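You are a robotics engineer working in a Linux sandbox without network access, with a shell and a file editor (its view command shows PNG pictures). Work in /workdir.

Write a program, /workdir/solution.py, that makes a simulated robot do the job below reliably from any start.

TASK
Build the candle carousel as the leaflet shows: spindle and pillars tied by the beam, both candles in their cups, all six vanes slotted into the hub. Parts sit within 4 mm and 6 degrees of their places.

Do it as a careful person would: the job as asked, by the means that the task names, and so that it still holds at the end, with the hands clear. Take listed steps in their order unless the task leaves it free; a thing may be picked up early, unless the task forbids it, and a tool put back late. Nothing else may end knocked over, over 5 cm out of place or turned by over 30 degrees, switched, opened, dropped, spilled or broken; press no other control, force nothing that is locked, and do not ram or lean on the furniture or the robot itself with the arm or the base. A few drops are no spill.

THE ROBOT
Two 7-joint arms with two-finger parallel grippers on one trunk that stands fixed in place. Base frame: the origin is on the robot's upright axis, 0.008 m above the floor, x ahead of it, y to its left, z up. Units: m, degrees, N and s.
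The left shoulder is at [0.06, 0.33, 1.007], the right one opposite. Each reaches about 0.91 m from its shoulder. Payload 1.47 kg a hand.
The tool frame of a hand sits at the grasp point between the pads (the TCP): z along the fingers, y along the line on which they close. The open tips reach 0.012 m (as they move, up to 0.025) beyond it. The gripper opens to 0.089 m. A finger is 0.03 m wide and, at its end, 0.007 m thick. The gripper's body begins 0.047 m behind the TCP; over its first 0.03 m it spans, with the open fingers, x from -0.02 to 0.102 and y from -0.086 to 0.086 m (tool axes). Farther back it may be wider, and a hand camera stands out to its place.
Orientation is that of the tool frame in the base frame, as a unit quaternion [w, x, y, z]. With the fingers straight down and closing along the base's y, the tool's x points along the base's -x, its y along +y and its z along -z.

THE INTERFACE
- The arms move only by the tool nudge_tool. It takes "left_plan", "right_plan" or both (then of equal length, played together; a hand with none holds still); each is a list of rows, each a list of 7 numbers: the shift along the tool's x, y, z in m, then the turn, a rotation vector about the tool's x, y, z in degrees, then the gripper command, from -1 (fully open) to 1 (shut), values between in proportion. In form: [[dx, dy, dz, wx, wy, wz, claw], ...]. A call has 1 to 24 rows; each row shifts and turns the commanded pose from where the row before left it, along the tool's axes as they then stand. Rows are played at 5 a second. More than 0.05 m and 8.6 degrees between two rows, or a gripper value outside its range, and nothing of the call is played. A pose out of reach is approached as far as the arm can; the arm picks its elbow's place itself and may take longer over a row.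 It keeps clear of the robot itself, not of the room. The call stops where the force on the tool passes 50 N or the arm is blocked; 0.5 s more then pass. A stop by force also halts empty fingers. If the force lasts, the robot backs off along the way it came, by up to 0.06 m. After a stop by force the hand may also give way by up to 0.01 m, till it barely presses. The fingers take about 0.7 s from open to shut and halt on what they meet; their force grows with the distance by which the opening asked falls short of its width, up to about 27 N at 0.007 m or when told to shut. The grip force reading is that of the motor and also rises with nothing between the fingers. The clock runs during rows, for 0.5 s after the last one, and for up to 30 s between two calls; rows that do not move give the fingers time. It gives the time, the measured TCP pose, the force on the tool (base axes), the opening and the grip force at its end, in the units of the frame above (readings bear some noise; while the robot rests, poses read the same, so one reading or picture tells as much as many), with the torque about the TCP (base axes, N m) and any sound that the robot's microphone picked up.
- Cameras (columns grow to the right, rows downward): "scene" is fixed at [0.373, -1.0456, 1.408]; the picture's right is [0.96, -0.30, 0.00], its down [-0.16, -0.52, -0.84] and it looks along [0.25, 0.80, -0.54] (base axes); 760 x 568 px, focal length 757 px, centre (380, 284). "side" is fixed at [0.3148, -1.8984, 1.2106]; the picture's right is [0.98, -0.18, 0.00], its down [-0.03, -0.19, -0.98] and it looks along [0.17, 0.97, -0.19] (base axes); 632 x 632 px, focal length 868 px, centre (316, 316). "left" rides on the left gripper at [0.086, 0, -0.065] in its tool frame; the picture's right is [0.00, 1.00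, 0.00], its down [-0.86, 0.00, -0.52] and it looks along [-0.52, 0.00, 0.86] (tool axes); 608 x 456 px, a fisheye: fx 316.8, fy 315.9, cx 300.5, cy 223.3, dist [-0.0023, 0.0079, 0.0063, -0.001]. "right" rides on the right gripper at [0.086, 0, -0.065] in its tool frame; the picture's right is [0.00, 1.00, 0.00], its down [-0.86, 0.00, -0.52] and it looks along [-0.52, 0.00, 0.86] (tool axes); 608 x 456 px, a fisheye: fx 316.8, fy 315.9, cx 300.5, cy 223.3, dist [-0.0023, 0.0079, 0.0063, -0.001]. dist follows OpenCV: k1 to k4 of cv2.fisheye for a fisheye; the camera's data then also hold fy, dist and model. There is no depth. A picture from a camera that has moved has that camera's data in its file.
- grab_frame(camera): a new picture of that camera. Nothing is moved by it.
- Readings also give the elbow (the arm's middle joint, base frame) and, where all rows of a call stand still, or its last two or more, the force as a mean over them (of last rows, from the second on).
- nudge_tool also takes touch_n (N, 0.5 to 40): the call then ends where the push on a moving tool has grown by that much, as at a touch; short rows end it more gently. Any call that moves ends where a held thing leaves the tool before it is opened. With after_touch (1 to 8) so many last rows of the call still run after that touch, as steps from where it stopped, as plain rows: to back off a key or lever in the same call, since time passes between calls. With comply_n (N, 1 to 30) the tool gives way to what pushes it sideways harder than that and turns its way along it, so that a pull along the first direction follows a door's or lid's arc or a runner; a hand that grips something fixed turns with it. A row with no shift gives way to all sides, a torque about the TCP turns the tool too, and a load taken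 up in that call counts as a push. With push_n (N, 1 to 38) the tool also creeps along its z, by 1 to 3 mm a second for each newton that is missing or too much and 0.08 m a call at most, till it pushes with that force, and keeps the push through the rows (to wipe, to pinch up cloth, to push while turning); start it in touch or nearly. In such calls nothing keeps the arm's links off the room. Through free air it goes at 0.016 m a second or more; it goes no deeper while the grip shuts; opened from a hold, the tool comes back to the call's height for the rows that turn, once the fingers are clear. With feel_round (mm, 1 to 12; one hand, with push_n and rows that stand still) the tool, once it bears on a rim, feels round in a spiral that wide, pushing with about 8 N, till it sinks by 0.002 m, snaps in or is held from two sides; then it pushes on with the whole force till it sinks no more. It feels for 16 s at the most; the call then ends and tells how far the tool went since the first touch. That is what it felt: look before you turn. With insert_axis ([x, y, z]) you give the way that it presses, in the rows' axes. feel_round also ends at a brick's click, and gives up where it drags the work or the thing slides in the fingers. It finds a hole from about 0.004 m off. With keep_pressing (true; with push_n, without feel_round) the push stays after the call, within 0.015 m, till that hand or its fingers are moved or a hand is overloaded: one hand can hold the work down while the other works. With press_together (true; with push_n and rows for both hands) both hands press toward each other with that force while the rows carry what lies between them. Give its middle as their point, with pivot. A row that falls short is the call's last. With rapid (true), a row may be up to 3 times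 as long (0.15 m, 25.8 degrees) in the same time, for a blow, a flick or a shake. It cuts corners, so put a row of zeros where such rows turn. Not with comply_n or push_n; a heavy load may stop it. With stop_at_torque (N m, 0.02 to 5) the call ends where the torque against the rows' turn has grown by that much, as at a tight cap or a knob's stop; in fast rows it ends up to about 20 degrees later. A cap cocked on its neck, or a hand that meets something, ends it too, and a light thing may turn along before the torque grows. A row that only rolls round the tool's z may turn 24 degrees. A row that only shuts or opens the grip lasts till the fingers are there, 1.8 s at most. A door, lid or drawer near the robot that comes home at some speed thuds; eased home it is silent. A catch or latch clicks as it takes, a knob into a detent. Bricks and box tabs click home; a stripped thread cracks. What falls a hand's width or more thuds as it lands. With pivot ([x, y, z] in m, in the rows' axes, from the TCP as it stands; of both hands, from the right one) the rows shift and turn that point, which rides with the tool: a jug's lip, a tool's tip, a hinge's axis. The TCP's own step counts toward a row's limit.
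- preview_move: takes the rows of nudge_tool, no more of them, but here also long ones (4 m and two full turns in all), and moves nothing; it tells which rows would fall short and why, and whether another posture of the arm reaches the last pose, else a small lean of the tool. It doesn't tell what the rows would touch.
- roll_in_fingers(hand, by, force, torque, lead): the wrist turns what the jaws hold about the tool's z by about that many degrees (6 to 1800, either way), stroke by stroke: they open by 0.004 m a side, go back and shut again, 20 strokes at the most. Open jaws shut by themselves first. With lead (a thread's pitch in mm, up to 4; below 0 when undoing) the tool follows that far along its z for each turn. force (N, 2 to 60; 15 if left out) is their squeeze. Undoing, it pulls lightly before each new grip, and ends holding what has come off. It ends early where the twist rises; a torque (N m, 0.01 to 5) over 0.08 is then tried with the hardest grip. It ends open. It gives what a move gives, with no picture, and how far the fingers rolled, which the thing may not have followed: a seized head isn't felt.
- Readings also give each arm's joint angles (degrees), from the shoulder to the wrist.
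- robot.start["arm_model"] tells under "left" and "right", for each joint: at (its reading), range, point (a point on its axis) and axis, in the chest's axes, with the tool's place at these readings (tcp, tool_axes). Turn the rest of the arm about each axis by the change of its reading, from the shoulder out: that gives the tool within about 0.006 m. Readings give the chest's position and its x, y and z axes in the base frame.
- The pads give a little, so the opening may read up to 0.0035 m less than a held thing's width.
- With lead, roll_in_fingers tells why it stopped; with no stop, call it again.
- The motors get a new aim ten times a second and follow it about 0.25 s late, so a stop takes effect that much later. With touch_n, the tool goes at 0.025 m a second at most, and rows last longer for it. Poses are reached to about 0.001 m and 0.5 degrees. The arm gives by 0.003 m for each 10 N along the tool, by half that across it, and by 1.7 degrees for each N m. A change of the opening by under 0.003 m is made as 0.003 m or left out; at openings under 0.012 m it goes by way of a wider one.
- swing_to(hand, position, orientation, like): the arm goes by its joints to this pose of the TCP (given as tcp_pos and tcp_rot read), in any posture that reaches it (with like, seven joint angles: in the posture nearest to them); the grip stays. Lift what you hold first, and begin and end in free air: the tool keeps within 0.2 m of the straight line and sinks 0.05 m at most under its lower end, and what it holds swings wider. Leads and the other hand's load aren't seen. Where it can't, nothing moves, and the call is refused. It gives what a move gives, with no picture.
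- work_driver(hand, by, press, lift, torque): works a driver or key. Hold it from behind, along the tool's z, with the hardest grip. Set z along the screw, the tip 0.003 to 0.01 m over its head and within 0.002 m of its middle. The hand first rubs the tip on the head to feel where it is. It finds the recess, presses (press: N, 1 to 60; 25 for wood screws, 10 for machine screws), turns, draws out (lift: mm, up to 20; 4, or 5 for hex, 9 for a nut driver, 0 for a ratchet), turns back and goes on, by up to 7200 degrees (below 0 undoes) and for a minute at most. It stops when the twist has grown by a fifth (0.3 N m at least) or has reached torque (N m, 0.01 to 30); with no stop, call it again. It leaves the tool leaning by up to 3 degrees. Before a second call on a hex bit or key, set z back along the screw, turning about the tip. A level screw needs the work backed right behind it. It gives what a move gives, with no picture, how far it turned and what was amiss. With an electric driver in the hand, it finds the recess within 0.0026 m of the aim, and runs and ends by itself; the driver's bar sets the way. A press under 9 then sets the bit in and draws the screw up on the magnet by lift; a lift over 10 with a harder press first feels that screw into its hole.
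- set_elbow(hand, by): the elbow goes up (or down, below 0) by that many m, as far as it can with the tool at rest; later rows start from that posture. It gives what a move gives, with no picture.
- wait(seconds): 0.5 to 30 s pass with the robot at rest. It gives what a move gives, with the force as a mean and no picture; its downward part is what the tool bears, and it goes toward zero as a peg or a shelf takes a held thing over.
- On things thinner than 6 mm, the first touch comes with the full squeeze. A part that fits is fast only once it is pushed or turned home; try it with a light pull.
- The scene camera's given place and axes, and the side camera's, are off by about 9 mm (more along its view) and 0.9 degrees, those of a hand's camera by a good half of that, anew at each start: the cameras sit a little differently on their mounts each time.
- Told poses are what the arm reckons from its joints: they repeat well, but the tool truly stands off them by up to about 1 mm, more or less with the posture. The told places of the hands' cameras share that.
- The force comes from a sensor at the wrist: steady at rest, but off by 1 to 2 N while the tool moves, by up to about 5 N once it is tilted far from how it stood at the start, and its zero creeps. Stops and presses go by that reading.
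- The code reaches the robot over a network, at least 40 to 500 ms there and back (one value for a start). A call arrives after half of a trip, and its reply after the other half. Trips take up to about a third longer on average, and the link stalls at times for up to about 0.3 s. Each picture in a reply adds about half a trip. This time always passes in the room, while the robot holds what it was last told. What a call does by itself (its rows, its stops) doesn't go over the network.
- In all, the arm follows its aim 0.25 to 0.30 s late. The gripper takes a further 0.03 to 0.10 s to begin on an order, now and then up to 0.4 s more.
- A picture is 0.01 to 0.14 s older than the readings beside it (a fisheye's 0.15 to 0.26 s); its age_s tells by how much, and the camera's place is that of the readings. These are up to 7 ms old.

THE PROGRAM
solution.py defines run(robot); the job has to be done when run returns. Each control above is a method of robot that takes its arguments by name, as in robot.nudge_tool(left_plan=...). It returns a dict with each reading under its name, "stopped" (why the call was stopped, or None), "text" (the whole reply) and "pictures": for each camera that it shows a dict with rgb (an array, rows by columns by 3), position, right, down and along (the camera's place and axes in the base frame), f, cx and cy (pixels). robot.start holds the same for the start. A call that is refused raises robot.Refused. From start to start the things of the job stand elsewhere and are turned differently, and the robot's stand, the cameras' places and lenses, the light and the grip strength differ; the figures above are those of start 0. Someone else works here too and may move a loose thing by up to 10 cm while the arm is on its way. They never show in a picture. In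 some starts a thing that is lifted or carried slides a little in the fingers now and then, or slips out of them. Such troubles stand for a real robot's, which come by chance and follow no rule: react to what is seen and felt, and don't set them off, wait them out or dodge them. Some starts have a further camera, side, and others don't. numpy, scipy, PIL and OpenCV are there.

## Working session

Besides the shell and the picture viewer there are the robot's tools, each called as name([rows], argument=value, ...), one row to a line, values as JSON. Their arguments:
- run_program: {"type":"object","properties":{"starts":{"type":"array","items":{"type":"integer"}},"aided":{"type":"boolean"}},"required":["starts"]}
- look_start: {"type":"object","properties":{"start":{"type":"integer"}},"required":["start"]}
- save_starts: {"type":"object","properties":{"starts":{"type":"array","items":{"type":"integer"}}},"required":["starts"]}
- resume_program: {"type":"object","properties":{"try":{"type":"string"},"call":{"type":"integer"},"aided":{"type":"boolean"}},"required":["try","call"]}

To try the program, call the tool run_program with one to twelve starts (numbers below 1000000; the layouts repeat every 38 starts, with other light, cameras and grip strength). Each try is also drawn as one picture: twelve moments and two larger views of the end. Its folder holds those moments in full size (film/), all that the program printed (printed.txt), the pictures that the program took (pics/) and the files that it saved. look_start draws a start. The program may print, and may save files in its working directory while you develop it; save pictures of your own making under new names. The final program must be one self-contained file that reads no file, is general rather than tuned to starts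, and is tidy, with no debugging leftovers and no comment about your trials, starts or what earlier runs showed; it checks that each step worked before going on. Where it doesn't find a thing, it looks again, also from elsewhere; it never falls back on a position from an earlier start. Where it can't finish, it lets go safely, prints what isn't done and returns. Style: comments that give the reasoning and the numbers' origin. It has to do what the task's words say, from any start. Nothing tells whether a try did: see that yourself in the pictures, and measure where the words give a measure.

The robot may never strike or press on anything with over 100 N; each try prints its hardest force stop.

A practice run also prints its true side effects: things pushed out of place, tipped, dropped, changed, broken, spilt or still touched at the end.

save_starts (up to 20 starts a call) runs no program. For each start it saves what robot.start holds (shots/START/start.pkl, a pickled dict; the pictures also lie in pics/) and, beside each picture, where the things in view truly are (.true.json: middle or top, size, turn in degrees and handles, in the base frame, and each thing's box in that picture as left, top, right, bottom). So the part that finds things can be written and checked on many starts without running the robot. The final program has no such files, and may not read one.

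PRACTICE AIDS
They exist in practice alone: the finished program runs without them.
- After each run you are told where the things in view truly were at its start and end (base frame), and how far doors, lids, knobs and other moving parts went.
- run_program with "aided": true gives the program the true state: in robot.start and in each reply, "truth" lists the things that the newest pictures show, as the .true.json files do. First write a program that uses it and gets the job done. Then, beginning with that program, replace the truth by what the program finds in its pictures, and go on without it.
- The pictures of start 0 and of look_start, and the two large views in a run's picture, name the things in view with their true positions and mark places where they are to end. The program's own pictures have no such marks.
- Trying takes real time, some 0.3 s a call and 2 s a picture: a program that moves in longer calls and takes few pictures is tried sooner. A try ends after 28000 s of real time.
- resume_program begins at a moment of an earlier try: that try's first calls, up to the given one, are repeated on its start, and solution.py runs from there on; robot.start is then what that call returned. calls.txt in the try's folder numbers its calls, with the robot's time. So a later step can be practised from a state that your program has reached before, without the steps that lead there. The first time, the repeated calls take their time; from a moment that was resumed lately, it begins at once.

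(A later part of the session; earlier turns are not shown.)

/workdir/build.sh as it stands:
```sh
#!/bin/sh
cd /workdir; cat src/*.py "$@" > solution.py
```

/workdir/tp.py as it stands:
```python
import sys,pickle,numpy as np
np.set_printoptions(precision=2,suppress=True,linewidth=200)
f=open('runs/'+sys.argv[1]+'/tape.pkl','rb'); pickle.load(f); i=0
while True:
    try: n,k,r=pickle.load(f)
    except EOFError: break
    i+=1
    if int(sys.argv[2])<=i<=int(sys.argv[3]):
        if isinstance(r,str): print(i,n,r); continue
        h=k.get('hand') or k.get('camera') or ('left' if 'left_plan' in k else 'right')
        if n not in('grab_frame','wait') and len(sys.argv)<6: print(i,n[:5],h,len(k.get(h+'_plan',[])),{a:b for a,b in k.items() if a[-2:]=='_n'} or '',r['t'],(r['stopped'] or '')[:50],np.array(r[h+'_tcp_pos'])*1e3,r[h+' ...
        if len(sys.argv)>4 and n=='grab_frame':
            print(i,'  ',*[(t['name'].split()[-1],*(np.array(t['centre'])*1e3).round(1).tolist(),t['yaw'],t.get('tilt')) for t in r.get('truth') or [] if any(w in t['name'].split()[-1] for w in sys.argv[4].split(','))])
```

View /workdir/m.jpg

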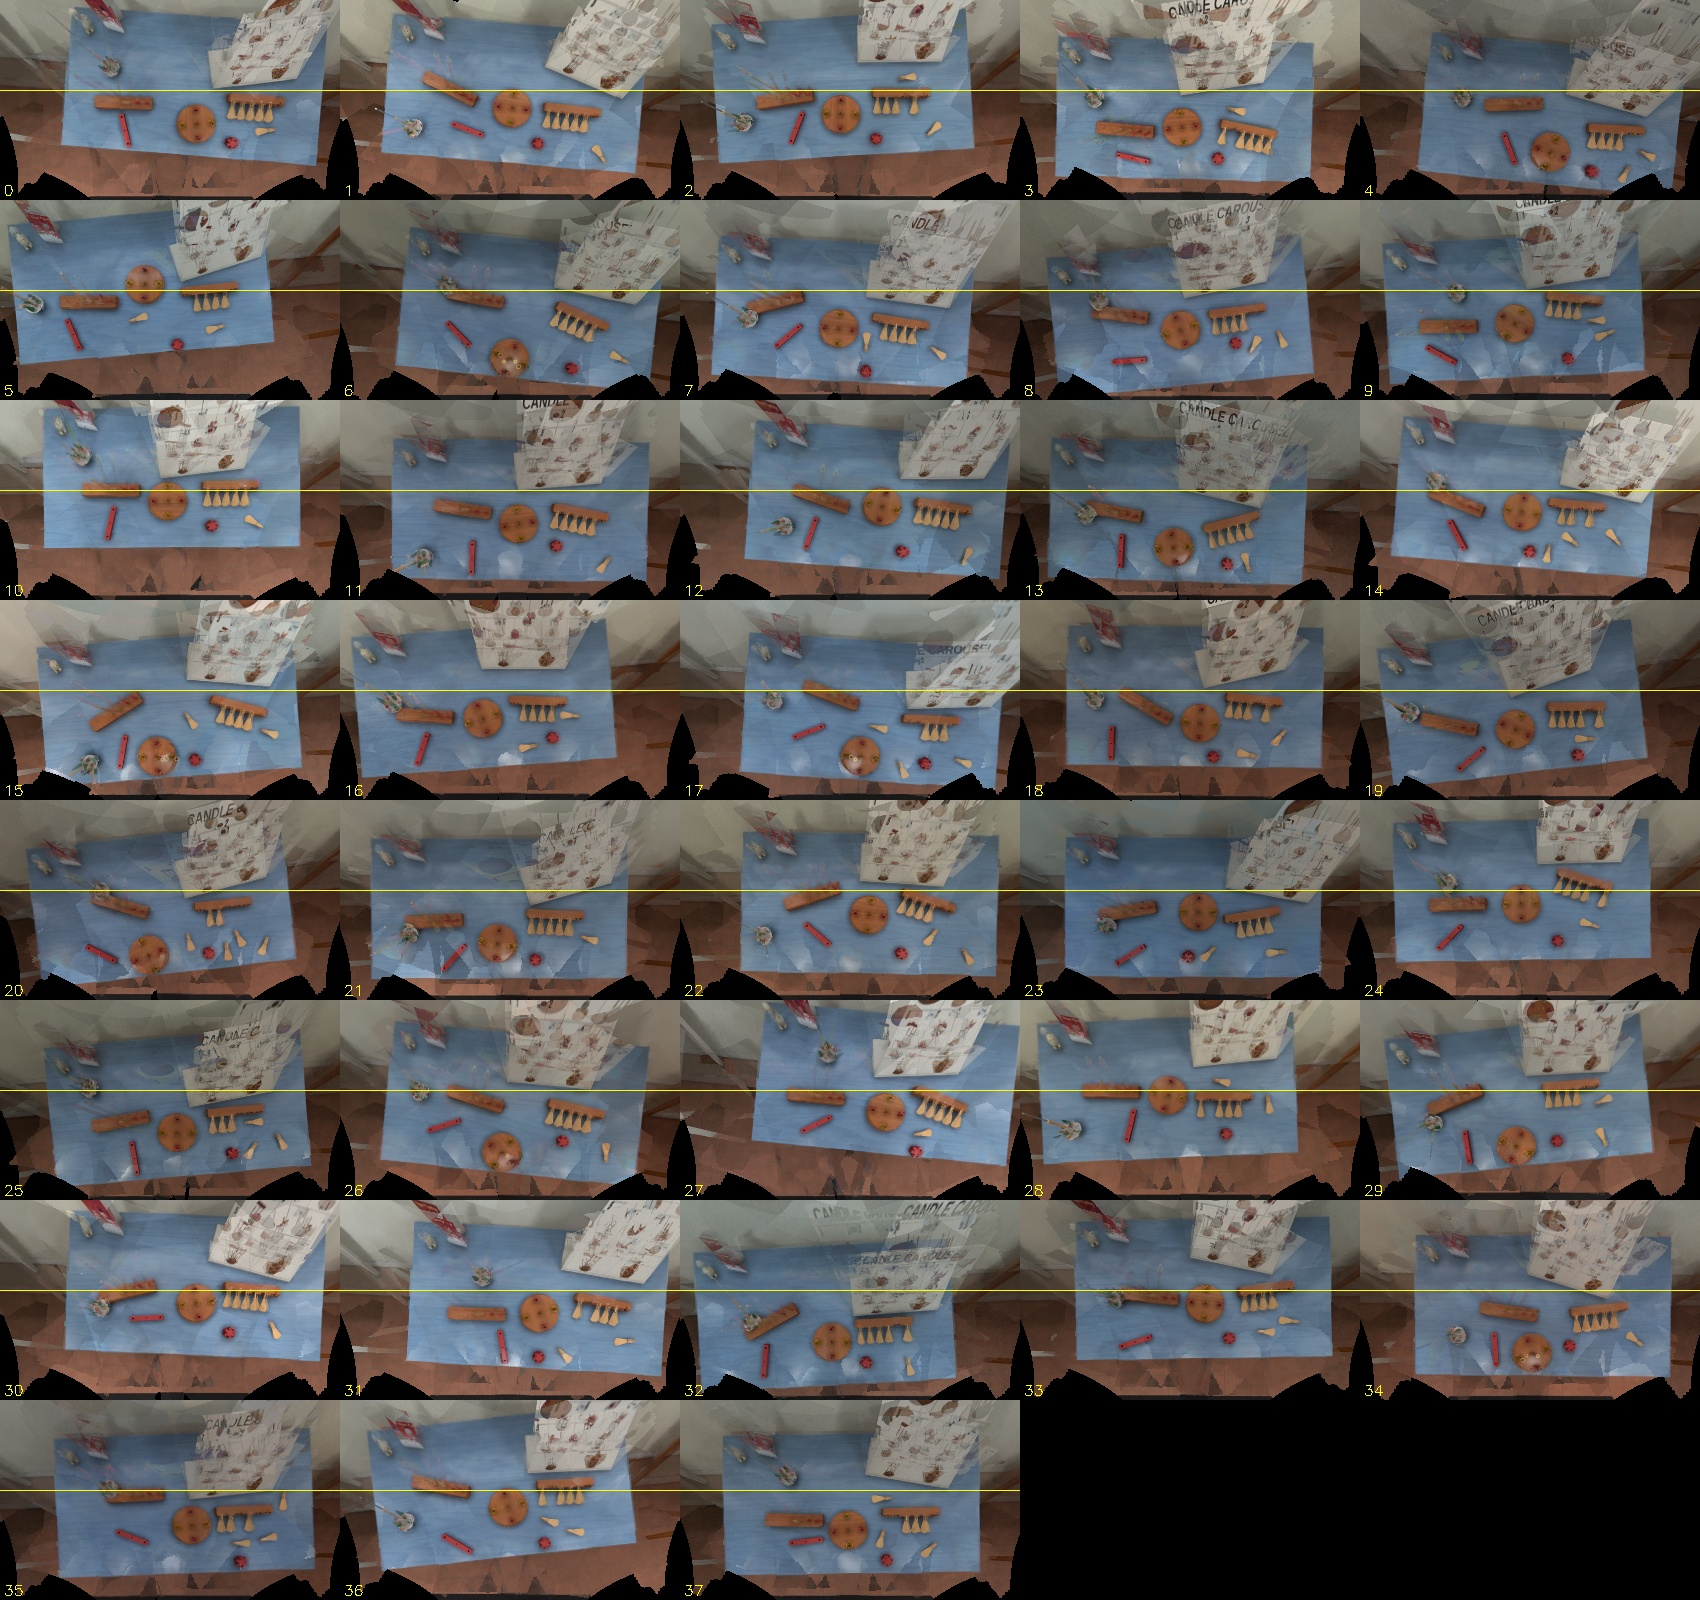

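```bash
cd /workdir && ./build.sh tap.py && python -m py_compile solution.py && cp -r src old/src_030
```

```text
(no output)
```

run_program(starts=[100,101,102,103,104,105,106,107,108,109,110,111])

```text
start 100: the program ran to its end; ended at 1667 s after 908 calls; force stops 0; side effects: none; picture: runs/030_start100/film.png
truly, at the start (base frame, m): carousel base middle [0.682, 0.046, 0.762], turned -178.0 degrees; carousel spindle middle [0.782, 0.402, 0.843], turned -137.0 degrees; carousel pillar middle [0.678, 0.376, 0.836], turned 2.0 degrees; carousel candle middle [0.68, 0.286, 0.784], turned 2.0 degrees; carousel pillar middle [0.679, 0.331, 0.836], turned 2.0 degrees; carousel candle middle [0.681, 0.241, 0.784], turned 2.0 degrees; carousel beam middle [0.514, 0.404, 0.75], turned -45.0 degrees; carousel hub middle [0.498, -0.137, 0.754], turned -49.0 degrees; carousel vane middle [0.778, -0.142, 0.761], turned 163.0 degrees; carousel vane middle [0.764, -0.186, 0.761], turned 163.0 degrees; carousel vane middle [0.751, -0.229, 0.761], turned 163.0 degrees; carousel vane middle [0.737, -0.273, 0.761], turned 163.0 degrees; carousel vane middle [0.582, -0.294, 0.75], turned 72.0 degrees; carousel vane middle [0.71, -0.361, 0.761], turned 163.0 degrees
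truly, at the end (base frame, m): carousel base middle [0.682, 0.046, 0.762], turned -178.0 degrees; carousel spindle middle [0.683, 0.046, 0.863], turned -161.0 degrees; carousel pillar middle [0.75, 0.048, 0.847], turned 3.0 degrees; carousel candle middle [0.68, 0.117, 0.799], turned -27.0 degrees; carousel pillar middle [0.614, 0.044, 0.847], turned -26.0 degrees; carousel candle middle [0.684, -0.025, 0.799], turned 62.0 degrees; carousel beam middle [0.683, 0.046, 0.924], turned 1.0 degrees; carousel hub middle [0.684, 0.047, 0.958], turned 94.0 degrees; carousel vane middle [0.632, 0.012, 0.966], turned -146.0 degrees; carousel vane middle [0.741, 0.02, 0.959], turned -27.0 degrees; carousel vane middle [0.736, 0.082, 0.957], turned 34.0 degrees; carousel vane middle [0.519, -0.099, 0.75], turned -179.0 degrees; carousel vane middle [0.582, -0.294, 0.75], turned 72.0 degrees; carousel vane middle [0.68, 0.11, 0.96], turned 94.0 degrees
vane 5 of 6: the vane is not where it was
vane 5 of 6: the right hand found no free way
vane 5 of 6: the right hand found no free way
vane 5 of 6: the right hand found no free way
vane 5 of 6: the right hand found no free way
vane 5 of 6: the right hand found no free way
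vane 5 of 6: the right hand found no free way
vane 5 of 6: the right hand found no free way
Not done: vane 5 of 6, vane 6 of 6, turning two vanes over the beam.

start 101: the program ran to its end; ended at 1108 s after 615 calls; force stops 0; side effects: none; picture: runs/030_start101/film.png
truly, at the start (base frame, m): carousel base middle [0.539, -0.033, 0.767], turned 180.0 degrees; carousel spindle middle [0.752, 0.396, 0.848], turned 134.0 degrees; carousel pillar middle [0.593, 0.258, 0.841], turned 10.0 degrees; carousel candle middle [0.609, 0.17, 0.789], turned 10.0 degrees; carousel pillar middle [0.601, 0.214, 0.841], turned 10.0 degrees; carousel candle middle [0.617, 0.125, 0.789], turned 10.0 degrees; carousel beam middle [0.41, 0.179, 0.755], turned 10.0 degrees; carousel hub middle [0.435, -0.308, 0.759], turned -147.0 degrees; carousel vane middle [0.58, -0.208, 0.766], turned -175.0 degrees; carousel vane middle [0.584, -0.254, 0.766], turned -175.0 degrees; carousel vane middle [0.588, -0.3, 0.766], turned -175.0 degrees; carousel vane middle [0.592, -0.421, 0.755], turned -87.0 degrees; carousel vane middle [0.448, -0.406, 0.755], turned 151.0 degrees; carousel vane middle [0.493, -0.556, 0.755], turned -147.0 degrees; carousel parts block middle [0.595, 0.244, 0.76], turned -80.0 degrees; vane rail middle [0.647, -0.318, 0.761], turned -175.0 degrees
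truly, at the end (base frame, m): carousel base middle [0.539, -0.033, 0.767], turned 180.0 degrees; carousel spindle middle [0.539, -0.033, 0.868], turned 86.0 degrees; carousel pillar middle [0.471, -0.033, 0.852], turned -20.0 degrees; carousel candle middle [0.539, 0.038, 0.804], turned -5.0 degrees; carousel pillar middle [0.607, -0.033, 0.852], turned 41.0 degrees; carousel candle middle [0.539, -0.104, 0.804], turned 146.0 degrees; carousel beam middle [0.539, -0.033, 0.929], turned 0.0 degrees; carousel hub middle [0.539, -0.034, 0.963], turned -121.0 degrees; carousel vane middle [0.572, 0.02, 0.966], turned 59.0 degrees; carousel vane middle [0.569, -0.089, 0.966], turned -61.0 degrees; carousel vane middle [0.476, -0.032, 0.966], turned 179.0 degrees; carousel vane middle [0.509, 0.022, 0.966], turned 119.0 degrees; carousel vane middle [0.506, -0.088, 0.966], turned -121.0 degrees; carousel vane middle [0.602, -0.035, 0.966], turned -1.0 degrees
The carousel is built.

start 102: the program ran to its end; ended at 1034 s after 539 calls; force stops 0; side effects: none; picture: runs/030_start102/film.png
truly, at the start (base frame, m): carousel base middle [0.441, 0.043, 0.758], turned -126.0 degrees; carousel spindle middle [0.736, 0.445, 0.839], turned 75.0 degrees; carousel pillar middle [0.71, 0.186, 0.832], turned -18.0 degrees; carousel candle middle [0.683, 0.101, 0.78], turned -18.0 degrees; carousel pillar middle [0.697, 0.144, 0.832], turned -18.0 degrees; carousel candle middle [0.669, 0.058, 0.78], turned -18.0 degrees; carousel beam middle [0.576, 0.332, 0.745], turned 108.0 degrees; carousel hub middle [0.496, -0.259, 0.75], turned 35.0 degrees; carousel vane middle [0.626, -0.198, 0.757], turned 167.0 degrees; carousel vane middle [0.616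, -0.242, 0.757], turned 167.0 degrees; carousel vane middle [0.605, -0.287, 0.757], turned 167.0 degrees; carousel vane middle [0.595, -0.332, 0.757], turned 167.0 degrees; carousel vane middle [0.585, -0.377, 0.757], turned 167.0 degrees; carousel vane middle [0.44, -0.478, 0.746], turned -4.0 degrees; vane rail middle [0.656, -0.323, 0.752], turned 167.0 degrees; carousel parts block middle [0.706, 0.172, 0.75], turned -108.0 degrees
truly, at the end (base frame, m): carousel base middle [0.441, 0.043, 0.758], turned -126.0 degrees; carousel spindle middle [0.441, 0.043, 0.859], turned 10.0 degrees; carousel pillar middle [0.401, -0.012, 0.843], turned 35.0 degrees; carousel candle middle [0.384, 0.085, 0.795], turned -9.0 degrees; carousel pillar middle [0.482, 0.098, 0.843], turned 66.0 degrees; carousel candle middle [0.499, 0.001, 0.795], turned -69.0 degrees; carousel beam middle [0.441, 0.043, 0.919], turned 54.0 degrees; carousel hub middle [0.44, 0.043, 0.954], turned -6.0 degrees; carousel vane middle [0.414, 0.1, 0.957], turned 114.0 degrees; carousel vane middle [0.466, -0.015, 0.957], turned -66.0 degrees; carousel vane middle [0.503, 0.037, 0.957], turned -6.0 degrees; carousel vane middle [0.477, 0.094, 0.957], turned 54.0 degrees; carousel vane middle [0.377, 0.049, 0.956], turned 174.0 degrees; carousel vane middle [0.403, -0.008, 0.957], turned -126.0 degrees
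The carousel is built.

start 103: the program ran to its end; ended at 1132 s after 613 calls; force stops 0; side effects: none; picture: runs/030_start103/film.png
truly, at the start (base frame, m): carousel base middle [0.641, -0.176, 0.759], turned -101.0 degrees; carousel spindle middle [0.924, 0.109, 0.84], turned -130.0 degrees; carousel pillar middle [0.718, 0.184, 0.833], turned -5.0 degrees; carousel candle middle [0.71, 0.095, 0.781], turned -5.0 degrees; carousel pillar middle [0.714, 0.139, 0.833], turned -5.0 degrees; carousel candle middle [0.705, 0.05, 0.781], turned -5.0 degrees; carousel beam middle [0.581, 0.169, 0.746], turned 116.0 degrees; carousel hub middle [0.444, -0.325, 0.751], turned -122.0 degrees; carousel vane middle [0.533, -0.367, 0.747], turned -84.0 degrees; carousel vane middle [0.672, -0.36, 0.758], turned 159.0 degrees; carousel vane middle [0.655, -0.403, 0.758], turned 159.0 degrees; carousel vane middle [0.639, -0.447, 0.758], turned 159.0 degrees; carousel vane middle [0.623, -0.49, 0.758], turned 159.0 degrees; carousel vane middle [0.607, -0.533, 0.758], turned 159.0 degrees; vane rail middle [0.701, -0.445, 0.753], turned 159.0 degrees
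truly, at the end (base frame, m): carousel base middle [0.641, -0.176, 0.759], turned -101.0 degrees; carousel spindle middle [0.641, -0.176, 0.86], turned -158.0 degrees; carousel pillar middle [0.654, -0.11, 0.844], turned 43.0 degrees; carousel candle middle [0.571, -0.162, 0.796], turned -32.0 degrees; carousel pillar middle [0.627, -0.243, 0.844], turned 73.0 degrees; carousel candle middle [0.71, -0.191, 0.796], turned 27.0 degrees; carousel beam middle [0.641, -0.177, 0.92], turned 79.0 degrees; carousel hub middle [0.641, -0.175, 0.955], turned -101.0 degrees; carousel vane middle [0.7, -0.155, 0.958], turned 18.0 degrees; carousel vane middle [0.628, -0.237, 0.959], turned -101.0 degrees; carousel vane middle [0.581, -0.195, 0.958], turned -161.0 degrees; carousel vane middle [0.593, -0.134, 0.958], turned 139.0 degrees; carousel vane middle [0.653, -0.114, 0.957], turned 79.0 degrees; carousel vane middle [0.688, -0.217, 0.959], turned -41.0 degrees
The carousel is built.

start 104: the program ran to its end; ended at 1371 s after 722 calls; force stops 0; side effects: none; picture: runs/030_start104/film.png
truly, at the start (base frame, m): carousel base middle [0.725, 0.112, 0.766], turned 166.0 degrees; carousel spindle middle [0.552, 0.579, 0.847], turned 138.0 degrees; carousel pillar middle [0.742, 0.407, 0.84], turned -1.0 degrees; carousel candle middle [0.741, 0.317, 0.788], turned -1.0 degrees; carousel pillar middle [0.742, 0.362, 0.84], turned -1.0 degrees; carousel candle middle [0.74, 0.272, 0.788], turned -1.0 degrees; carousel beam middle [0.573, 0.3, 0.753], turned -14.0 degrees; carousel hub middle [0.532, -0.179, 0.758], turned -172.0 degrees; carousel vane middle [0.661, -0.051, 0.765], turned 180.0 degrees; carousel vane middle [0.795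, -0.158, 0.753], turned -101.0 degrees; carousel vane middle [0.661, -0.143, 0.765], turned 180.0 degrees; carousel vane middle [0.661, -0.189, 0.765], turned 180.0 degrees; carousel vane middle [0.661, -0.235, 0.765], turned 180.0 degrees; carousel vane middle [0.681, -0.394, 0.753], turned -167.0 degrees; carousel parts block middle [0.742, 0.392, 0.758], turned -91.0 degrees
truly, at the end (base frame, m): carousel base middle [0.725, 0.111, 0.766], turned 166.0 degrees; carousel spindle middle [0.725, 0.111, 0.867], turned 97.0 degrees; carousel pillar middle [0.659, 0.128, 0.851], turned -15.0 degrees; carousel candle middle [0.708, 0.042, 0.803], turned 0.0 degrees; carousel pillar middle [0.791, 0.095, 0.851], turned -89.0 degrees; carousel candle middle [0.742, 0.18, 0.803], turned 41.0 degrees; carousel beam middle [0.725, 0.111, 0.927], turned -14.0 degrees; carousel hub middle [0.726, 0.111, 0.962], turned -75.0 degrees; carousel vane middle [0.787, 0.095, 0.965], turned -15.0 degrees; carousel vane middle [0.681, 0.066, 0.965], turned -135.0 degrees; carousel vane middle [0.665, 0.127, 0.965], turned 165.0 degrees; carousel vane middle [0.77, 0.155, 0.965], turned 45.0 degrees; carousel vane middle [0.742, 0.05, 0.965], turned -75.0 degrees; carousel vane middle [0.709, 0.171, 0.965], turned 105.0 degrees
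spindle 1 of 1: the spindle slipped out of the left hand
The carousel is built.

start 105: the program ran to its end; ended at 1232 s after 643 calls; force stops 0; side effects: none; picture: runs/030_start105/film.png
truly, at the start (base frame, m): carousel base middle [0.472, 0.069, 0.761], turned -22.0 degrees; carousel spindle middle [0.552, 0.477, 0.83], turned 103.0 degrees; carousel pillar middle [0.695, 0.385, 0.835], turned 22.0 degrees; carousel candle middle [0.729, 0.302, 0.783], turned 22.0 degrees; carousel pillar middle [0.712, 0.344, 0.835], turned 22.0 degrees; carousel candle middle [0.746, 0.26, 0.783], turned 22.0 degrees; carousel beam middle [0.465, 0.314, 0.748], turned -171.0 degrees; carousel hub middle [0.497, -0.134, 0.753], turned 123.0 degrees; carousel vane middle [0.706, -0.089, 0.76], turned -175.0 degrees; carousel vane middle [0.71, -0.135, 0.76], turned -175.0 degrees; carousel vane middle [0.713, -0.181, 0.76], turned -175.0 degrees; carousel vane middle [0.717, -0.227, 0.76], turned -175.0 degrees; carousel vane middle [0.7, -0.368, 0.748], turned -65.0 degrees; carousel vane middle [0.517, -0.36, 0.748], turned 23.0 degrees
truly, at the end (base frame, m): carousel base middle [0.472, 0.069, 0.761], turned -22.0 degrees; carousel spindle middle [0.471, 0.069, 0.862], turned 18.0 degrees; carousel pillar middle [0.535, 0.043, 0.846], turned -30.0 degrees; carousel candle middle [0.498, 0.134, 0.798], turned -59.0 degrees; carousel pillar middle [0.409, 0.095, 0.846], turned 71.0 degrees; carousel candle middle [0.445, 0.003, 0.798], turned 73.0 degrees; carousel beam middle [0.472, 0.068, 0.922], turned 158.0 degrees; carousel hub middle [0.471, 0.069, 0.957], turned 97.0 degrees; carousel vane middle [0.42, 0.032, 0.96],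 turned -143.0 degrees; carousel vane middle [0.529, 0.044, 0.96], turned -23.0 degrees; carousel vane middle [0.413, 0.094, 0.959], turned 157.0 degrees; carousel vane middle [0.463, 0.132, 0.96], turned 97.0 degrees; carousel vane middle [0.522, 0.107, 0.96], turned 37.0 degrees; carousel vane middle [0.478, 0.007, 0.96], turned -83.0 degrees
The carousel is built.

start 106: the program ran to its end; ended at 1155 s after 658 calls; force stops 0; side effects: none; picture: runs/030_start106/film.png
truly, at the start (base frame, m): carousel base middle [0.686, -0.128, 0.766], turned 8.0 degrees; carousel spindle middle [0.66, 0.341, 0.847], turned -85.0 degrees; carousel pillar middle [0.738, 0.225, 0.84], turned 13.0 degrees; carousel candle middle [0.759, 0.138, 0.788], turned 13.0 degrees; carousel pillar middle [0.749, 0.182, 0.84], turned 13.0 degrees; carousel candle middle [0.769, 0.094, 0.788], turned 13.0 degrees; carousel beam middle [0.612, 0.118, 0.754], turned -87.0 degrees; carousel hub middle [0.539, -0.292, 0.758], turned 85.0 degrees; carousel vane middle [0.71, -0.282, 0.765], turned 174.0 degrees; carousel vane middle [0.705, -0.328, 0.765], turned 174.0 degrees; carousel vane middle [0.699, -0.374, 0.765], turned 174.0 degrees; carousel vane middle [0.694, -0.42, 0.765], turned 174.0 degrees; carousel vane middle [0.689, -0.465, 0.765], turned 174.0 degrees; carousel vane middle [0.551, -0.522, 0.754], turned -151.0 degrees
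truly, at the end (base frame, m): carousel base middle [0.685, -0.128, 0.766], turned 8.0 degrees; carousel spindle middle [0.686, -0.129, 0.867], turned -129.0 degrees; carousel pillar middle [0.752, -0.119, 0.851], turned 36.0 degrees; carousel candle middle [0.676, -0.058, 0.803], turned -9.0 degrees; carousel pillar middle [0.618, -0.137, 0.851], turned -9.0 degrees; carousel candle middle [0.695, -0.199, 0.803], turned 81.0 degrees; carousel beam middle [0.686, -0.128, 0.928], turned -172.0 degrees; carousel hub middle [0.686, -0.129, 0.962], turned 127.0 degrees; carousel vane middle [0.648, -0.079, 0.966], turned 127.0 degrees; carousel vane middle [0.748, -0.121, 0.965], turned 7.0 degrees; carousel vane middle [0.724, -0.18, 0.965], turned -53.0 degrees; carousel vane middle [0.623, -0.137, 0.965], turned -173.0 degrees; carousel vane middle [0.711, -0.071, 0.966], turned 67.0 degrees; carousel vane middle [0.661, -0.187, 0.965], turned -113.0 degrees
The carousel is built.

start 107: the program ran to its end; ended at 1182 s after 631 calls; force stops 0; side effects: none; picture: runs/030_start107/film.png
truly, at the start (base frame, m): carousel base middle [0.635, -0.145, 0.751], turned -163.0 degrees; carousel spindle middle [0.808, 0.135, 0.832], turned -130.0 degrees; carousel pillar middle [0.633, 0.18, 0.825], turned -2.0 degrees; carousel candle middle [0.63, 0.09, 0.773], turned -2.0 degrees; carousel pillar middle [0.631, 0.135, 0.825], turned -2.0 degrees; carousel candle middle [0.628, 0.045, 0.773], turned -2.0 degrees; carousel beam middle [0.467, 0.04, 0.739], turned 9.0 degrees; carousel hub middle [0.416, -0.141, 0.743], turned 68.0 degrees; carousel vane middle [0.654, -0.335, 0.75], turned 169.0 degrees; carousel vane middle [0.424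, -0.272, 0.739], turned -134.0 degrees; carousel vane middle [0.637, -0.425, 0.75], turned 169.0 degrees; carousel vane middle [0.628, -0.47, 0.75], turned 169.0 degrees; carousel vane middle [0.619, -0.515, 0.75], turned 169.0 degrees; carousel vane middle [0.494, -0.571, 0.739], turned 95.0 degrees; carousel parts block middle [0.632, 0.165, 0.744], turned -92.0 degrees; vane rail middle [0.688, -0.458, 0.745], turned 169.0 degrees
truly, at the end (base frame, m): carousel base middle [0.634, -0.145, 0.751], turned -163.0 degrees; carousel spindle middle [0.635, -0.145, 0.852], turned -156.0 degrees; carousel pillar middle [0.57, -0.165, 0.836], turned -29.0 degrees; carousel candle middle [0.613, -0.077, 0.788], turned -15.0 degrees; carousel pillar middle [0.699, -0.125, 0.836], turned -149.0 degrees; carousel candle middle [0.655, -0.212, 0.788], turned -134.0 degrees; carousel beam middle [0.635, -0.144, 0.913], turned 17.0 degrees; carousel hub middle [0.636, -0.145, 0.947], turned 16.0 degrees; carousel vane middle [0.59, -0.101, 0.951], turned 136.0 degrees; carousel vane middle [0.621, -0.206, 0.951], turned -104.0 degrees; carousel vane middle [0.682, -0.188, 0.95], turned -44.0 degrees; carousel vane middle [0.651, -0.083, 0.95], turned 76.0 degrees; carousel vane middle [0.696, -0.127, 0.95], turned 16.0 degrees; carousel vane middle [0.576, -0.162, 0.951], turned -164.0 degrees
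The carousel is built.

start 108: the program ran to its end; ended at 1628 s after 857 calls; force stops 0; side effects: none; picture: runs/030_start108/film.png
truly, at the start (base frame, m): carousel base middle [0.492, 0.091, 0.767], turned 1.0 degrees; carousel spindle middle [0.625, 0.496, 0.836], turned -141.0 degrees; carousel pillar middle [0.584, 0.406, 0.841], turned 29.0 degrees; carousel candle middle [0.628, 0.327, 0.789], turned 29.0 degrees; carousel pillar middle [0.606, 0.366, 0.841], turned 29.0 degrees; carousel candle middle [0.651, 0.288, 0.789], turned 29.0 degrees; carousel beam middle [0.395, 0.428, 0.754], turned -5.0 degrees; carousel hub middle [0.39, -0.08, 0.759], turned 72.0 degrees; carousel vane middle [0.529, -0.051, 0.766], turned -177.0 degrees; carousel vane middle [0.531, -0.096, 0.766], turned -177.0 degrees; carousel vane middle [0.534, -0.142, 0.766], turned -177.0 degrees; carousel vane middle [0.537, -0.188, 0.766], turned -177.0 degrees; carousel vane middle [0.369, -0.295, 0.755], turned -162.0 degrees; carousel vane middle [0.542, -0.28, 0.766], turned -177.0 degrees; vane rail middle [0.592, -0.162, 0.761], turned -177.0 degrees; candle carousel leaflet middle [0.735, -0.218, 0.881], turned -85.0 degrees
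truly, at the end (base frame, m): carousel base middle [0.492, 0.091, 0.767], turned 1.0 degrees; carousel spindle middle [0.492, 0.091, 0.868], turned 148.0 degrees; carousel pillar middle [0.424, 0.09, 0.852], turned -29.0 degrees; carousel candle middle [0.49, 0.162, 0.804], turned -14.0 degrees; carousel pillar middle [0.56, 0.092, 0.852], turned 166.0 degrees; carousel candle middle [0.494, 0.02, 0.804], turned 60.0 degrees; carousel beam middle [0.493, 0.091, 0.928], turned 1.0 degrees; carousel hub middle [0.492, 0.092, 0.963], turned 122.0 degrees; carousel vane middle [0.429, 0.089, 0.966], turned -178.0 degrees; carousel vane middle [0.526, 0.038, 0.966], turned -58.0 degrees; carousel vane middle [0.555, 0.094, 0.966], turned 2.0 degrees; carousel vane middle [0.459, 0.145, 0.966], turned 122.0 degrees; carousel vane middle [0.521, 0.147, 0.966], turned 62.0 degrees; carousel vane middle [0.462, 0.036, 0.966], turned -118.0 degrees; carousel parts block middle [0.592, 0.393, 0.759], turned -61.0 degrees
vane 5 of 6: the fingers met something on their way to the vane
The carousel is built.

start 109: the program ran to its end; ended at 1848 s after 730 calls; force stops 0; side effects: none; picture: runs/030_start109/film.png
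truly, at the start (base frame, m): carousel base middle [0.685, -0.072, 0.76], turned -96.0 degrees; carousel spindle middle [0.686, 0.395, 0.829], turned 60.0 degrees; carousel pillar middle [0.72, 0.214, 0.834], turned -6.0 degrees; carousel candle middle [0.711, 0.124, 0.782], turned -6.0 degrees; carousel pillar middle [0.716, 0.169, 0.834], turned -6.0 degrees; carousel candle middle [0.707, 0.08, 0.782], turned -6.0 degrees; carousel beam middle [0.493, 0.276, 0.747], turned 108.0 degrees; carousel hub middle [0.513, -0.192, 0.752], turned 115.0 degrees; carousel vane middle [0.688, -0.265, 0.759], turned -173.0 degrees; carousel vane middle [0.693, -0.311, 0.759], turned -173.0 degrees; carousel vane middle [0.699, -0.356, 0.759], turned -173.0 degrees; carousel vane middle [0.704, -0.402, 0.759], turned -173.0 degrees; carousel vane middle [0.545, -0.38, 0.748], turned -93.0 degrees; carousel vane middle [0.599, -0.492, 0.748], turned 86.0 degrees
truly, at the end (base frame, m): carousel base middle [0.679, -0.11, 0.76], turned -94.0 degrees; carousel spindle middle [0.68, -0.11, 0.861], turned -95.0 degrees; carousel pillar middle [0.681, 0.13, 0.836], turned -77.0 degrees; carousel candle middle [0.689, 0.052, 0.782], turned 13.0 degrees; carousel pillar middle [0.692, 0.097, 0.834], turned -16.0 degrees; carousel candle middle [0.687, 0.007, 0.782], turned 13.0 degrees; carousel beam middle [0.493, 0.276, 0.747], turned 108.0 degrees; carousel hub middle [0.513, -0.192, 0.752], turned 115.0 degrees; carousel vane middle [0.688, -0.265, 0.759], turned -173.0 degrees; carousel vane middle [0.693, -0.311, 0.759], turned -173.0 degrees; carousel vane middle [0.699, -0.356, 0.759], turned -173.0 degrees; carousel vane middle [0.704, -0.402, 0.759], turned -173.0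 degrees; carousel vane middle [0.545, -0.38, 0.748], turned -93.0 degrees; carousel vane middle [0.599, -0.492, 0.748], turned 86.0 degrees
spindle 1 of 1: the base is not where it was
pillar 1 of 2: no loose pillar was found
pillar 1 of 2: no loose pillar was found
pillar 1 of 2: no loose pillar was found
pillar 1 of 2: no loose pillar was found
pillar 1 of 2: no loose pillar was found
pillar 1 of 2: no loose pillar was found
pillar 1 of 2: no loose pillar was found
pillar 1 of 2: no loose pillar was found
Not done: pillar 1 of 2, pillar 2 of 2, candle 1 of 2, candle 2 of 2, beam 1 of 1, hub 1 of 1, vane 1 of 6, vane 2 of 6, vane 3 of 6, vane 4 of 6, vane 5 of 6, vane 6 of 6.

start 110: the program ran to its end; ended at 1147 s after 576 calls; force stops 0; side effects: none; picture: runs/030_start110/film.png
truly, at the start (base frame, m): carousel base middle [0.439, -0.007, 0.768], turned -162.0 degrees; carousel spindle middle [0.528, 0.357, 0.849], turned -154.0 degrees; carousel pillar middle [0.646, 0.122, 0.842], turned -8.0 degrees; carousel candle middle [0.633, 0.033, 0.79], turned -8.0 degrees; carousel pillar middle [0.64, 0.077, 0.842], turned -8.0 degrees; carousel candle middle [0.627, -0.012, 0.79], turned -8.0 degrees; carousel beam middle [0.454, 0.176, 0.756], turned 4.0 degrees; carousel hub middle [0.474, -0.195, 0.76], turned -115.0 degrees; carousel vane middle [0.586, -0.227, 0.767], turned -174.0 degrees; carousel vane middle [0.591, -0.273, 0.767], turned -174.0 degrees; carousel vane middle [0.596, -0.318, 0.767], turned -174.0 degrees; carousel vane middle [0.601, -0.364, 0.767], turned -174.0 degrees; carousel vane middle [0.606, -0.41, 0.767], turned -174.0 degrees; carousel vane middle [0.505, -0.522, 0.756], turned 50.0 degrees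; vane rail middle [0.655, -0.335, 0.762], turned -174.0 degrees; carousel parts block middle [0.644, 0.107, 0.761], turned -98.0 degrees
truly, at the end (base frame, m): carousel base middle [0.439, -0.007, 0.768], turned -162.0 degrees; carousel spindle middle [0.439, -0.006, 0.869], turned 161.0 degrees; carousel pillar middle [0.374, -0.028, 0.853], turned 55.0 degrees; carousel candle middle [0.417, 0.061, 0.805], turned -96.0 degrees; carousel pillar middle [0.504, 0.014, 0.853], turned 146.0 degrees; carousel candle middle [0.461, -0.075, 0.805], turned -36.0 degrees; carousel beam middle [0.439, -0.006, 0.93], turned 18.0 degrees; carousel hub middle [0.439, -0.006, 0.964], turned 78.0 degrees; carousel vane middle [0.499, 0.014, 0.968], turned 18.0 degrees; carousel vane middle [0.392, 0.036, 0.967], turned 138.0 degrees; carousel vane middle [0.426, -0.067, 0.968], turned -102.0 degrees; carousel vane middle [0.379, -0.025, 0.967], turned -162.0 degrees; carousel vane middle [0.452, 0.056, 0.967], turned 78.0 degrees; carousel vane middle [0.486, -0.048, 0.968], turned -42.0 degrees
The carousel is built.

start 111: the program ran to its end; ended at 1318 s after 668 calls; force stops 0; side effects: none; picture: runs/030_start111/film.png
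truly, at the start (base frame, m): carousel base middle [0.576, -0.105, 0.769], turned -173.0 degrees; carousel spindle middle [0.752, 0.295, 0.85], turned 159.0 degrees; carousel pillar middle [0.723, 0.19, 0.843], turned 3.0 degrees; carousel candle middle [0.728, 0.1, 0.791], turned 3.0 degrees; carousel pillar middle [0.726, 0.145, 0.843], turned 3.0 degrees; carousel candle middle [0.73, 0.055, 0.791], turned 3.0 degrees; carousel beam middle [0.515, 0.192, 0.756], turned 69.0 degrees; carousel hub middle [0.395, -0.349, 0.761], turned 44.0 degrees; carousel vane middle [0.588, -0.249, 0.768], turned -178.0 degrees; carousel vane middle [0.59, -0.295, 0.768], turned -178.0 degrees; carousel vane middle [0.486, -0.358, 0.757], turned -92.0 degrees; carousel vane middle [0.594, -0.387, 0.768], turned -178.0 degrees; carousel vane middle [0.511, -0.492, 0.757], turned -78.0 degrees; carousel vane middle [0.697, -0.565, 0.757], turned -180.0 degrees; vane rail middle [0.65, -0.362, 0.763], turned -178.0 degrees
truly, at the end (base frame, m): carousel base middle [0.576, -0.105, 0.769], turned -173.0 degrees; carousel spindle middle [0.577, -0.106, 0.87], turned 119.0 degrees; carousel pillar middle [0.509, -0.114, 0.854], turned 72.0 degrees; carousel candle middle [0.586, -0.176, 0.806], turned 115.0 degrees; carousel pillar middle [0.644, -0.096, 0.854], turned 86.0 degrees; carousel candle middle [0.568, -0.035, 0.806], turned -20.0 degrees; carousel beam middle [0.576, -0.105, 0.93], turned 7.0 degrees; carousel hub middle [0.577, -0.106, 0.965], turned 67.0 degrees; carousel vane middle [0.64, -0.098, 0.967], turned 7.0 degrees; carousel vane middle [0.54, -0.055, 0.968], turned 127.0 degrees; carousel vane middle [0.615, -0.156, 0.968], turned -53.0 degrees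; carousel vane middle [0.552, -0.163, 0.968], turned -113.0 degrees; carousel vane middle [0.515, -0.113, 0.968], turned -173.0 degrees; carousel vane middle [0.603, -0.048, 0.968], turned 67.0 degrees
pillar 1 of 2: the pillar slipped out of the left hand
The carousel is built.
```

```bash
cd /workdir && grep -v "cand\|seat?" runs/030_start109/log.txt | head -32 | cut -c1-330; python tp.py 030_start109 25 50 | cut -c1-220
```

```text
[26 41s] base [685.24 -71.64 741.34] 0.86 1597 [ 7.5  -2.37  5.11  0.18 -0.13 -0.45] [ 0.19  2.24 -5.52  0.14 -0.28  0.42]
[26 41s] SURVEY 6 [('ba', 685, -72, 762), ('le', 504, -39, 873), ('bl', 720, 199, 753), ('ra', 758, -373, 755), ('sp', 686, 395, 830), ('be', 494, 276, 748), ('hu', 514, -191, 752), ('ca', 712, 124, 782), ('ca', 707, 79, 783), ('va', 599, -493, 748), ('va', 689, -265, 760), ('va', 700, -356, 760), ('va', 705, -401, 760), ('va', 
[52 108s] base [685.36 -71.69 741.16] 0.86 2592 [ 7.5  -2.37  5.11  0.18 -0.13 -0.45] [ 0.19  2.24 -5.52  0.14 -0.28  0.42]
[52 108s] SURVEY 12 [('ba', 685, -72, 762), ('le', 908, 358, 872), ('bl', 720, 199, 753), ('ra', 758, -373, 755), ('sp', 686, 395, 830), ('be', 494, 276, 748), ('hu', 514, -191, 752), ('ca', 707, 79, 782), ('ca', 712, 124, 782), ('va', 690, -265, 760), ('va', 545, -378, 749), ('va', 695, -310, 760), ('va', 599, -493, 749), ('va'
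[70 167s] base [685.4  -71.59 741.09] 0.85 3358 [ 7.5  -2.37  5.11  0.18 -0.13 -0.45] [ 0.19  2.24 -5.52  0.14 -0.28  0.42]
[70 167s] SURVEY 16 [('ba', 685, -72, 762), ('le', 510, -435, 872), ('bl', 720, 199, 753), ('ra', 758, -373, 755), ('sp', 686, 395, 830), ('be', 494, 276, 748), ('hu', 514, -191, 752), ('ca', 712, 124, 783), ('ca', 708, 80, 782), ('va', 690, -265, 760), ('va', 695, -310, 760), ('va', 700, -356, 760), ('va', 705, -402, 760), ('va
[70 167s] PLAN spindle left 0.0 30 [ -6.  35.  -0.  88.  -2.  55. 117.] True [32. 39.  0. 87.  4. 24. -7.]
[76 206s] pre-grasp spindle 0.77 [ 0.06  0.69 -0.01  0.23  0.02 -0.  ]
[78 211s] gap 12.7 [-0.3 -0.5  0.6]
[84 224s] vantage 4.84
[84 224s] watch [-295.59  -79.2    93.56] [ 56.  20.   1. 149.  57. -58. 121.]
[89 236s] vantage 7.02
[89 236s] watch [-215.68  124.52   21.79] [ 54.  29.  -0. 123. -97.  70.  17.]
[97 256s]   measured spindle ['0.30 71', '0.42 111', '0.83 61'] [14.83  0.1  -2.8  -0.03 -6.09 -0.  ] 
[97 256s]   errors [ 0.   0.1  0.1 -0.2  0.  -0.1] [ 0.5 -0.6 -0.6  0.1  0.1 -0. ] [-0.3 -0.3  0.9  0.   0.   0.1]
[97 256s]   shares ba 0.14/630 sp 0.50/243
[97 256s] MISHAP spindle 1 of 1 the base is not where it was
[127 302s] base [ 679.94 -109.85  741.29] 0.84 1604 [ 7.5  -2.37  5.11  0.18 -0.13 -0.45] [ 0.19  2.24 -5.52  0.14 -0.28  0.42]
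[127 302s] SURVEY 6 [('ba', 680, -110, 762), ('sp', 395, 390, 1119), ('le', 522, 592, 873), ('bl', 694, 127, 753), ('ra', 758, -372, 755), ('be', 494, 277, 748), ('hu', 514, -191, 753), ('ca', 688, 7, 782), ('ca', 690, 52, 783), ('va', 689, -264, 760), ('va', 599, -493, 749), ('va', 700, -356, 760), ('va', 705, -401, 760), ('va'
[153 363s] base [ 679.91 -109.87  741.26] 0.84 2654 [ 7.5  -2.37  5.11  0.18 -0.13 -0.45] [ 0.19  2.24 -5.52  0.14 -0.28  0.42]
[153 363s] SURVEY 12 [('ba', 680, -110, 762), ('sp', 396, 391, 1120), ('le', 516, 723, 873), ('bl', 694, 127, 753), ('ra', 758, -373, 755), ('be', 494, 277, 748), ('hu', 514, -191, 752), ('ca', 688, 7, 782), ('ca', 690, 52, 780), ('va', 689, -265, 760), ('va', 545, -378, 749), ('va', 599, -493, 749), ('va', 705, -401, 760), ('va
[168 418s] base [ 679.96 -109.82  741.24] 0.84 3418 [ 7.5  -2.37  5.11  0.18 -0.13 -0.45] [ 0.19  2.24 -5.52  0.14 -0.28  0.42]
[168 418s] SURVEY 15 [('ba', 680, -110, 762), ('sp', 396, 390, 1119), ('le', 518, 746, 872), ('bl', 694, 127, 753), ('ra', 758, -373, 755), ('be', 494, 277, 748), ('hu', 514, -191, 752), ('ca', 688, 7, 782), ('ca', 690, 52, 781), ('va', 690, -265, 760), ('va', 545, -378, 749), ('va', 695, -310, 760), ('va', 599, -493, 750), ('va
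[168 418s] PLAN spindle left 0.01 30 [-12. -42.  -1. 129.   4.  73. -13.] True [ 34.  43.   0.  79.  15.  29. -26.]
[172 458s] vantage 2.93
[172 458s] watch [   0.   -239.08   73.09] [-5. 39.  0. 85. 46. 68. 62.]
[176 464s] vantage 4.02
[176 464s] watch [-306.02    0.     93.56] [ 30.  -2.  -2. 143. -88.  18. -72.]
[183 478s]   measured spindle ['0.54 79', '0.54 62', '0.82 59'] [-0.35  0.08  4.51  0.12  0.68  0.  ] 
[183 478s]   errors [ 0.2  0.2  0.1  0.   0.3 -0.2] [-1.2  0.1 -0.4 -0.   0.4 -0.1] [-0.  -0.5  0.2 -0.2  0.   0.1]
[183 478s]   shares ba 0.67/660 sp 0.64/200
[183 478s] correction [ 0.76 -1.21 -4.66  0.05 -0.83  0.1 ]
25 swing right 0  39.2  [ 424.6 -331.1 1117.7] [0.2, 0.0, 0.5] 88.7 [10, -46, -2, 142, -18, 55, 19] 
26 swing right 0  40.8  [ 390.5 -389.4 1146.8] [0.5, 0.4, 0.2] 88.7 [-13, -42, 0, 130, 4, 73, -14] 
27 swing left 0  72.9  [ 400.4  499.8 1097.2] [0.0, 0.0, 0.0] 88.7 [-42, -28, 1, 127, 25, 74, -76] 
30 swing left 0  76.4  [ 534.8  456.7 1085.2] [-0.2, 0.3, 0.0] 88.7 [-15, -14, 0, 120, 0, 53, -20] 
31 swing left 0  79.1  [ 660.1  250.8 1096.5] [-0.1, 0.0, 0.0] 88.7 [6, -1, 5, 112, -25, 33, 37] 
34 swing left 0  82.0  [ 520.4   94.5 1107.2] [-0.2, 0.0, 0.0] 88.7 [29, -16, 3, 125, -25, 40, 42] 
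35 swing left 0  84.1  [ 360.9   19.6 1096.4] [0.2, 0.0, -0.1] 88.7 [53, -31, 0, 137, -25, 47, 46] 
38 swing left 0  87.9  [ 433.   227.9 1119. ] [0.1, 0.0, -0.1] 88.7 [19, -37, 1, 133, -10, 60, 16] 
39 swing left 0  89.4  [ 389.6  389.4 1146.4] [-0.1, 0.2, -0.5] 88.7 [-13, -42, 0, 130, 5, 73, -14] 
40 swing right 0  91.6  [ 399.7 -499.8 1096.4] [0.5, 0.5, 0.5] 88.7 [-42, -28, 1, 127, 25, 74, -76] 
43 swing right 0  95.1  [ 533.6 -456.1 1085.9] [0.2, 0.2, 0.4] 88.7 [-16, -14, 0, 120, 1, 53, -20] 
44 swing right 0  97.9  [ 660.2 -250.7 1096.5] [0.7, 0.3, 0.4] 88.7 [5, 0, 6, 112, -24, 33, 36] 
47 swing right 0  101.4  [ 521.5  -93.9 1107. ] [0.6, 0.5, 0.6] 88.7 [28, -16, 4, 124, -24, 40, 41] 
48 swing right 0  102.8  [ 360.5  -21.1 1096.5] [0.2, 0.1, 0.6] 88.7 [53, -32, 1, 137, -26, 47, 46] 
```

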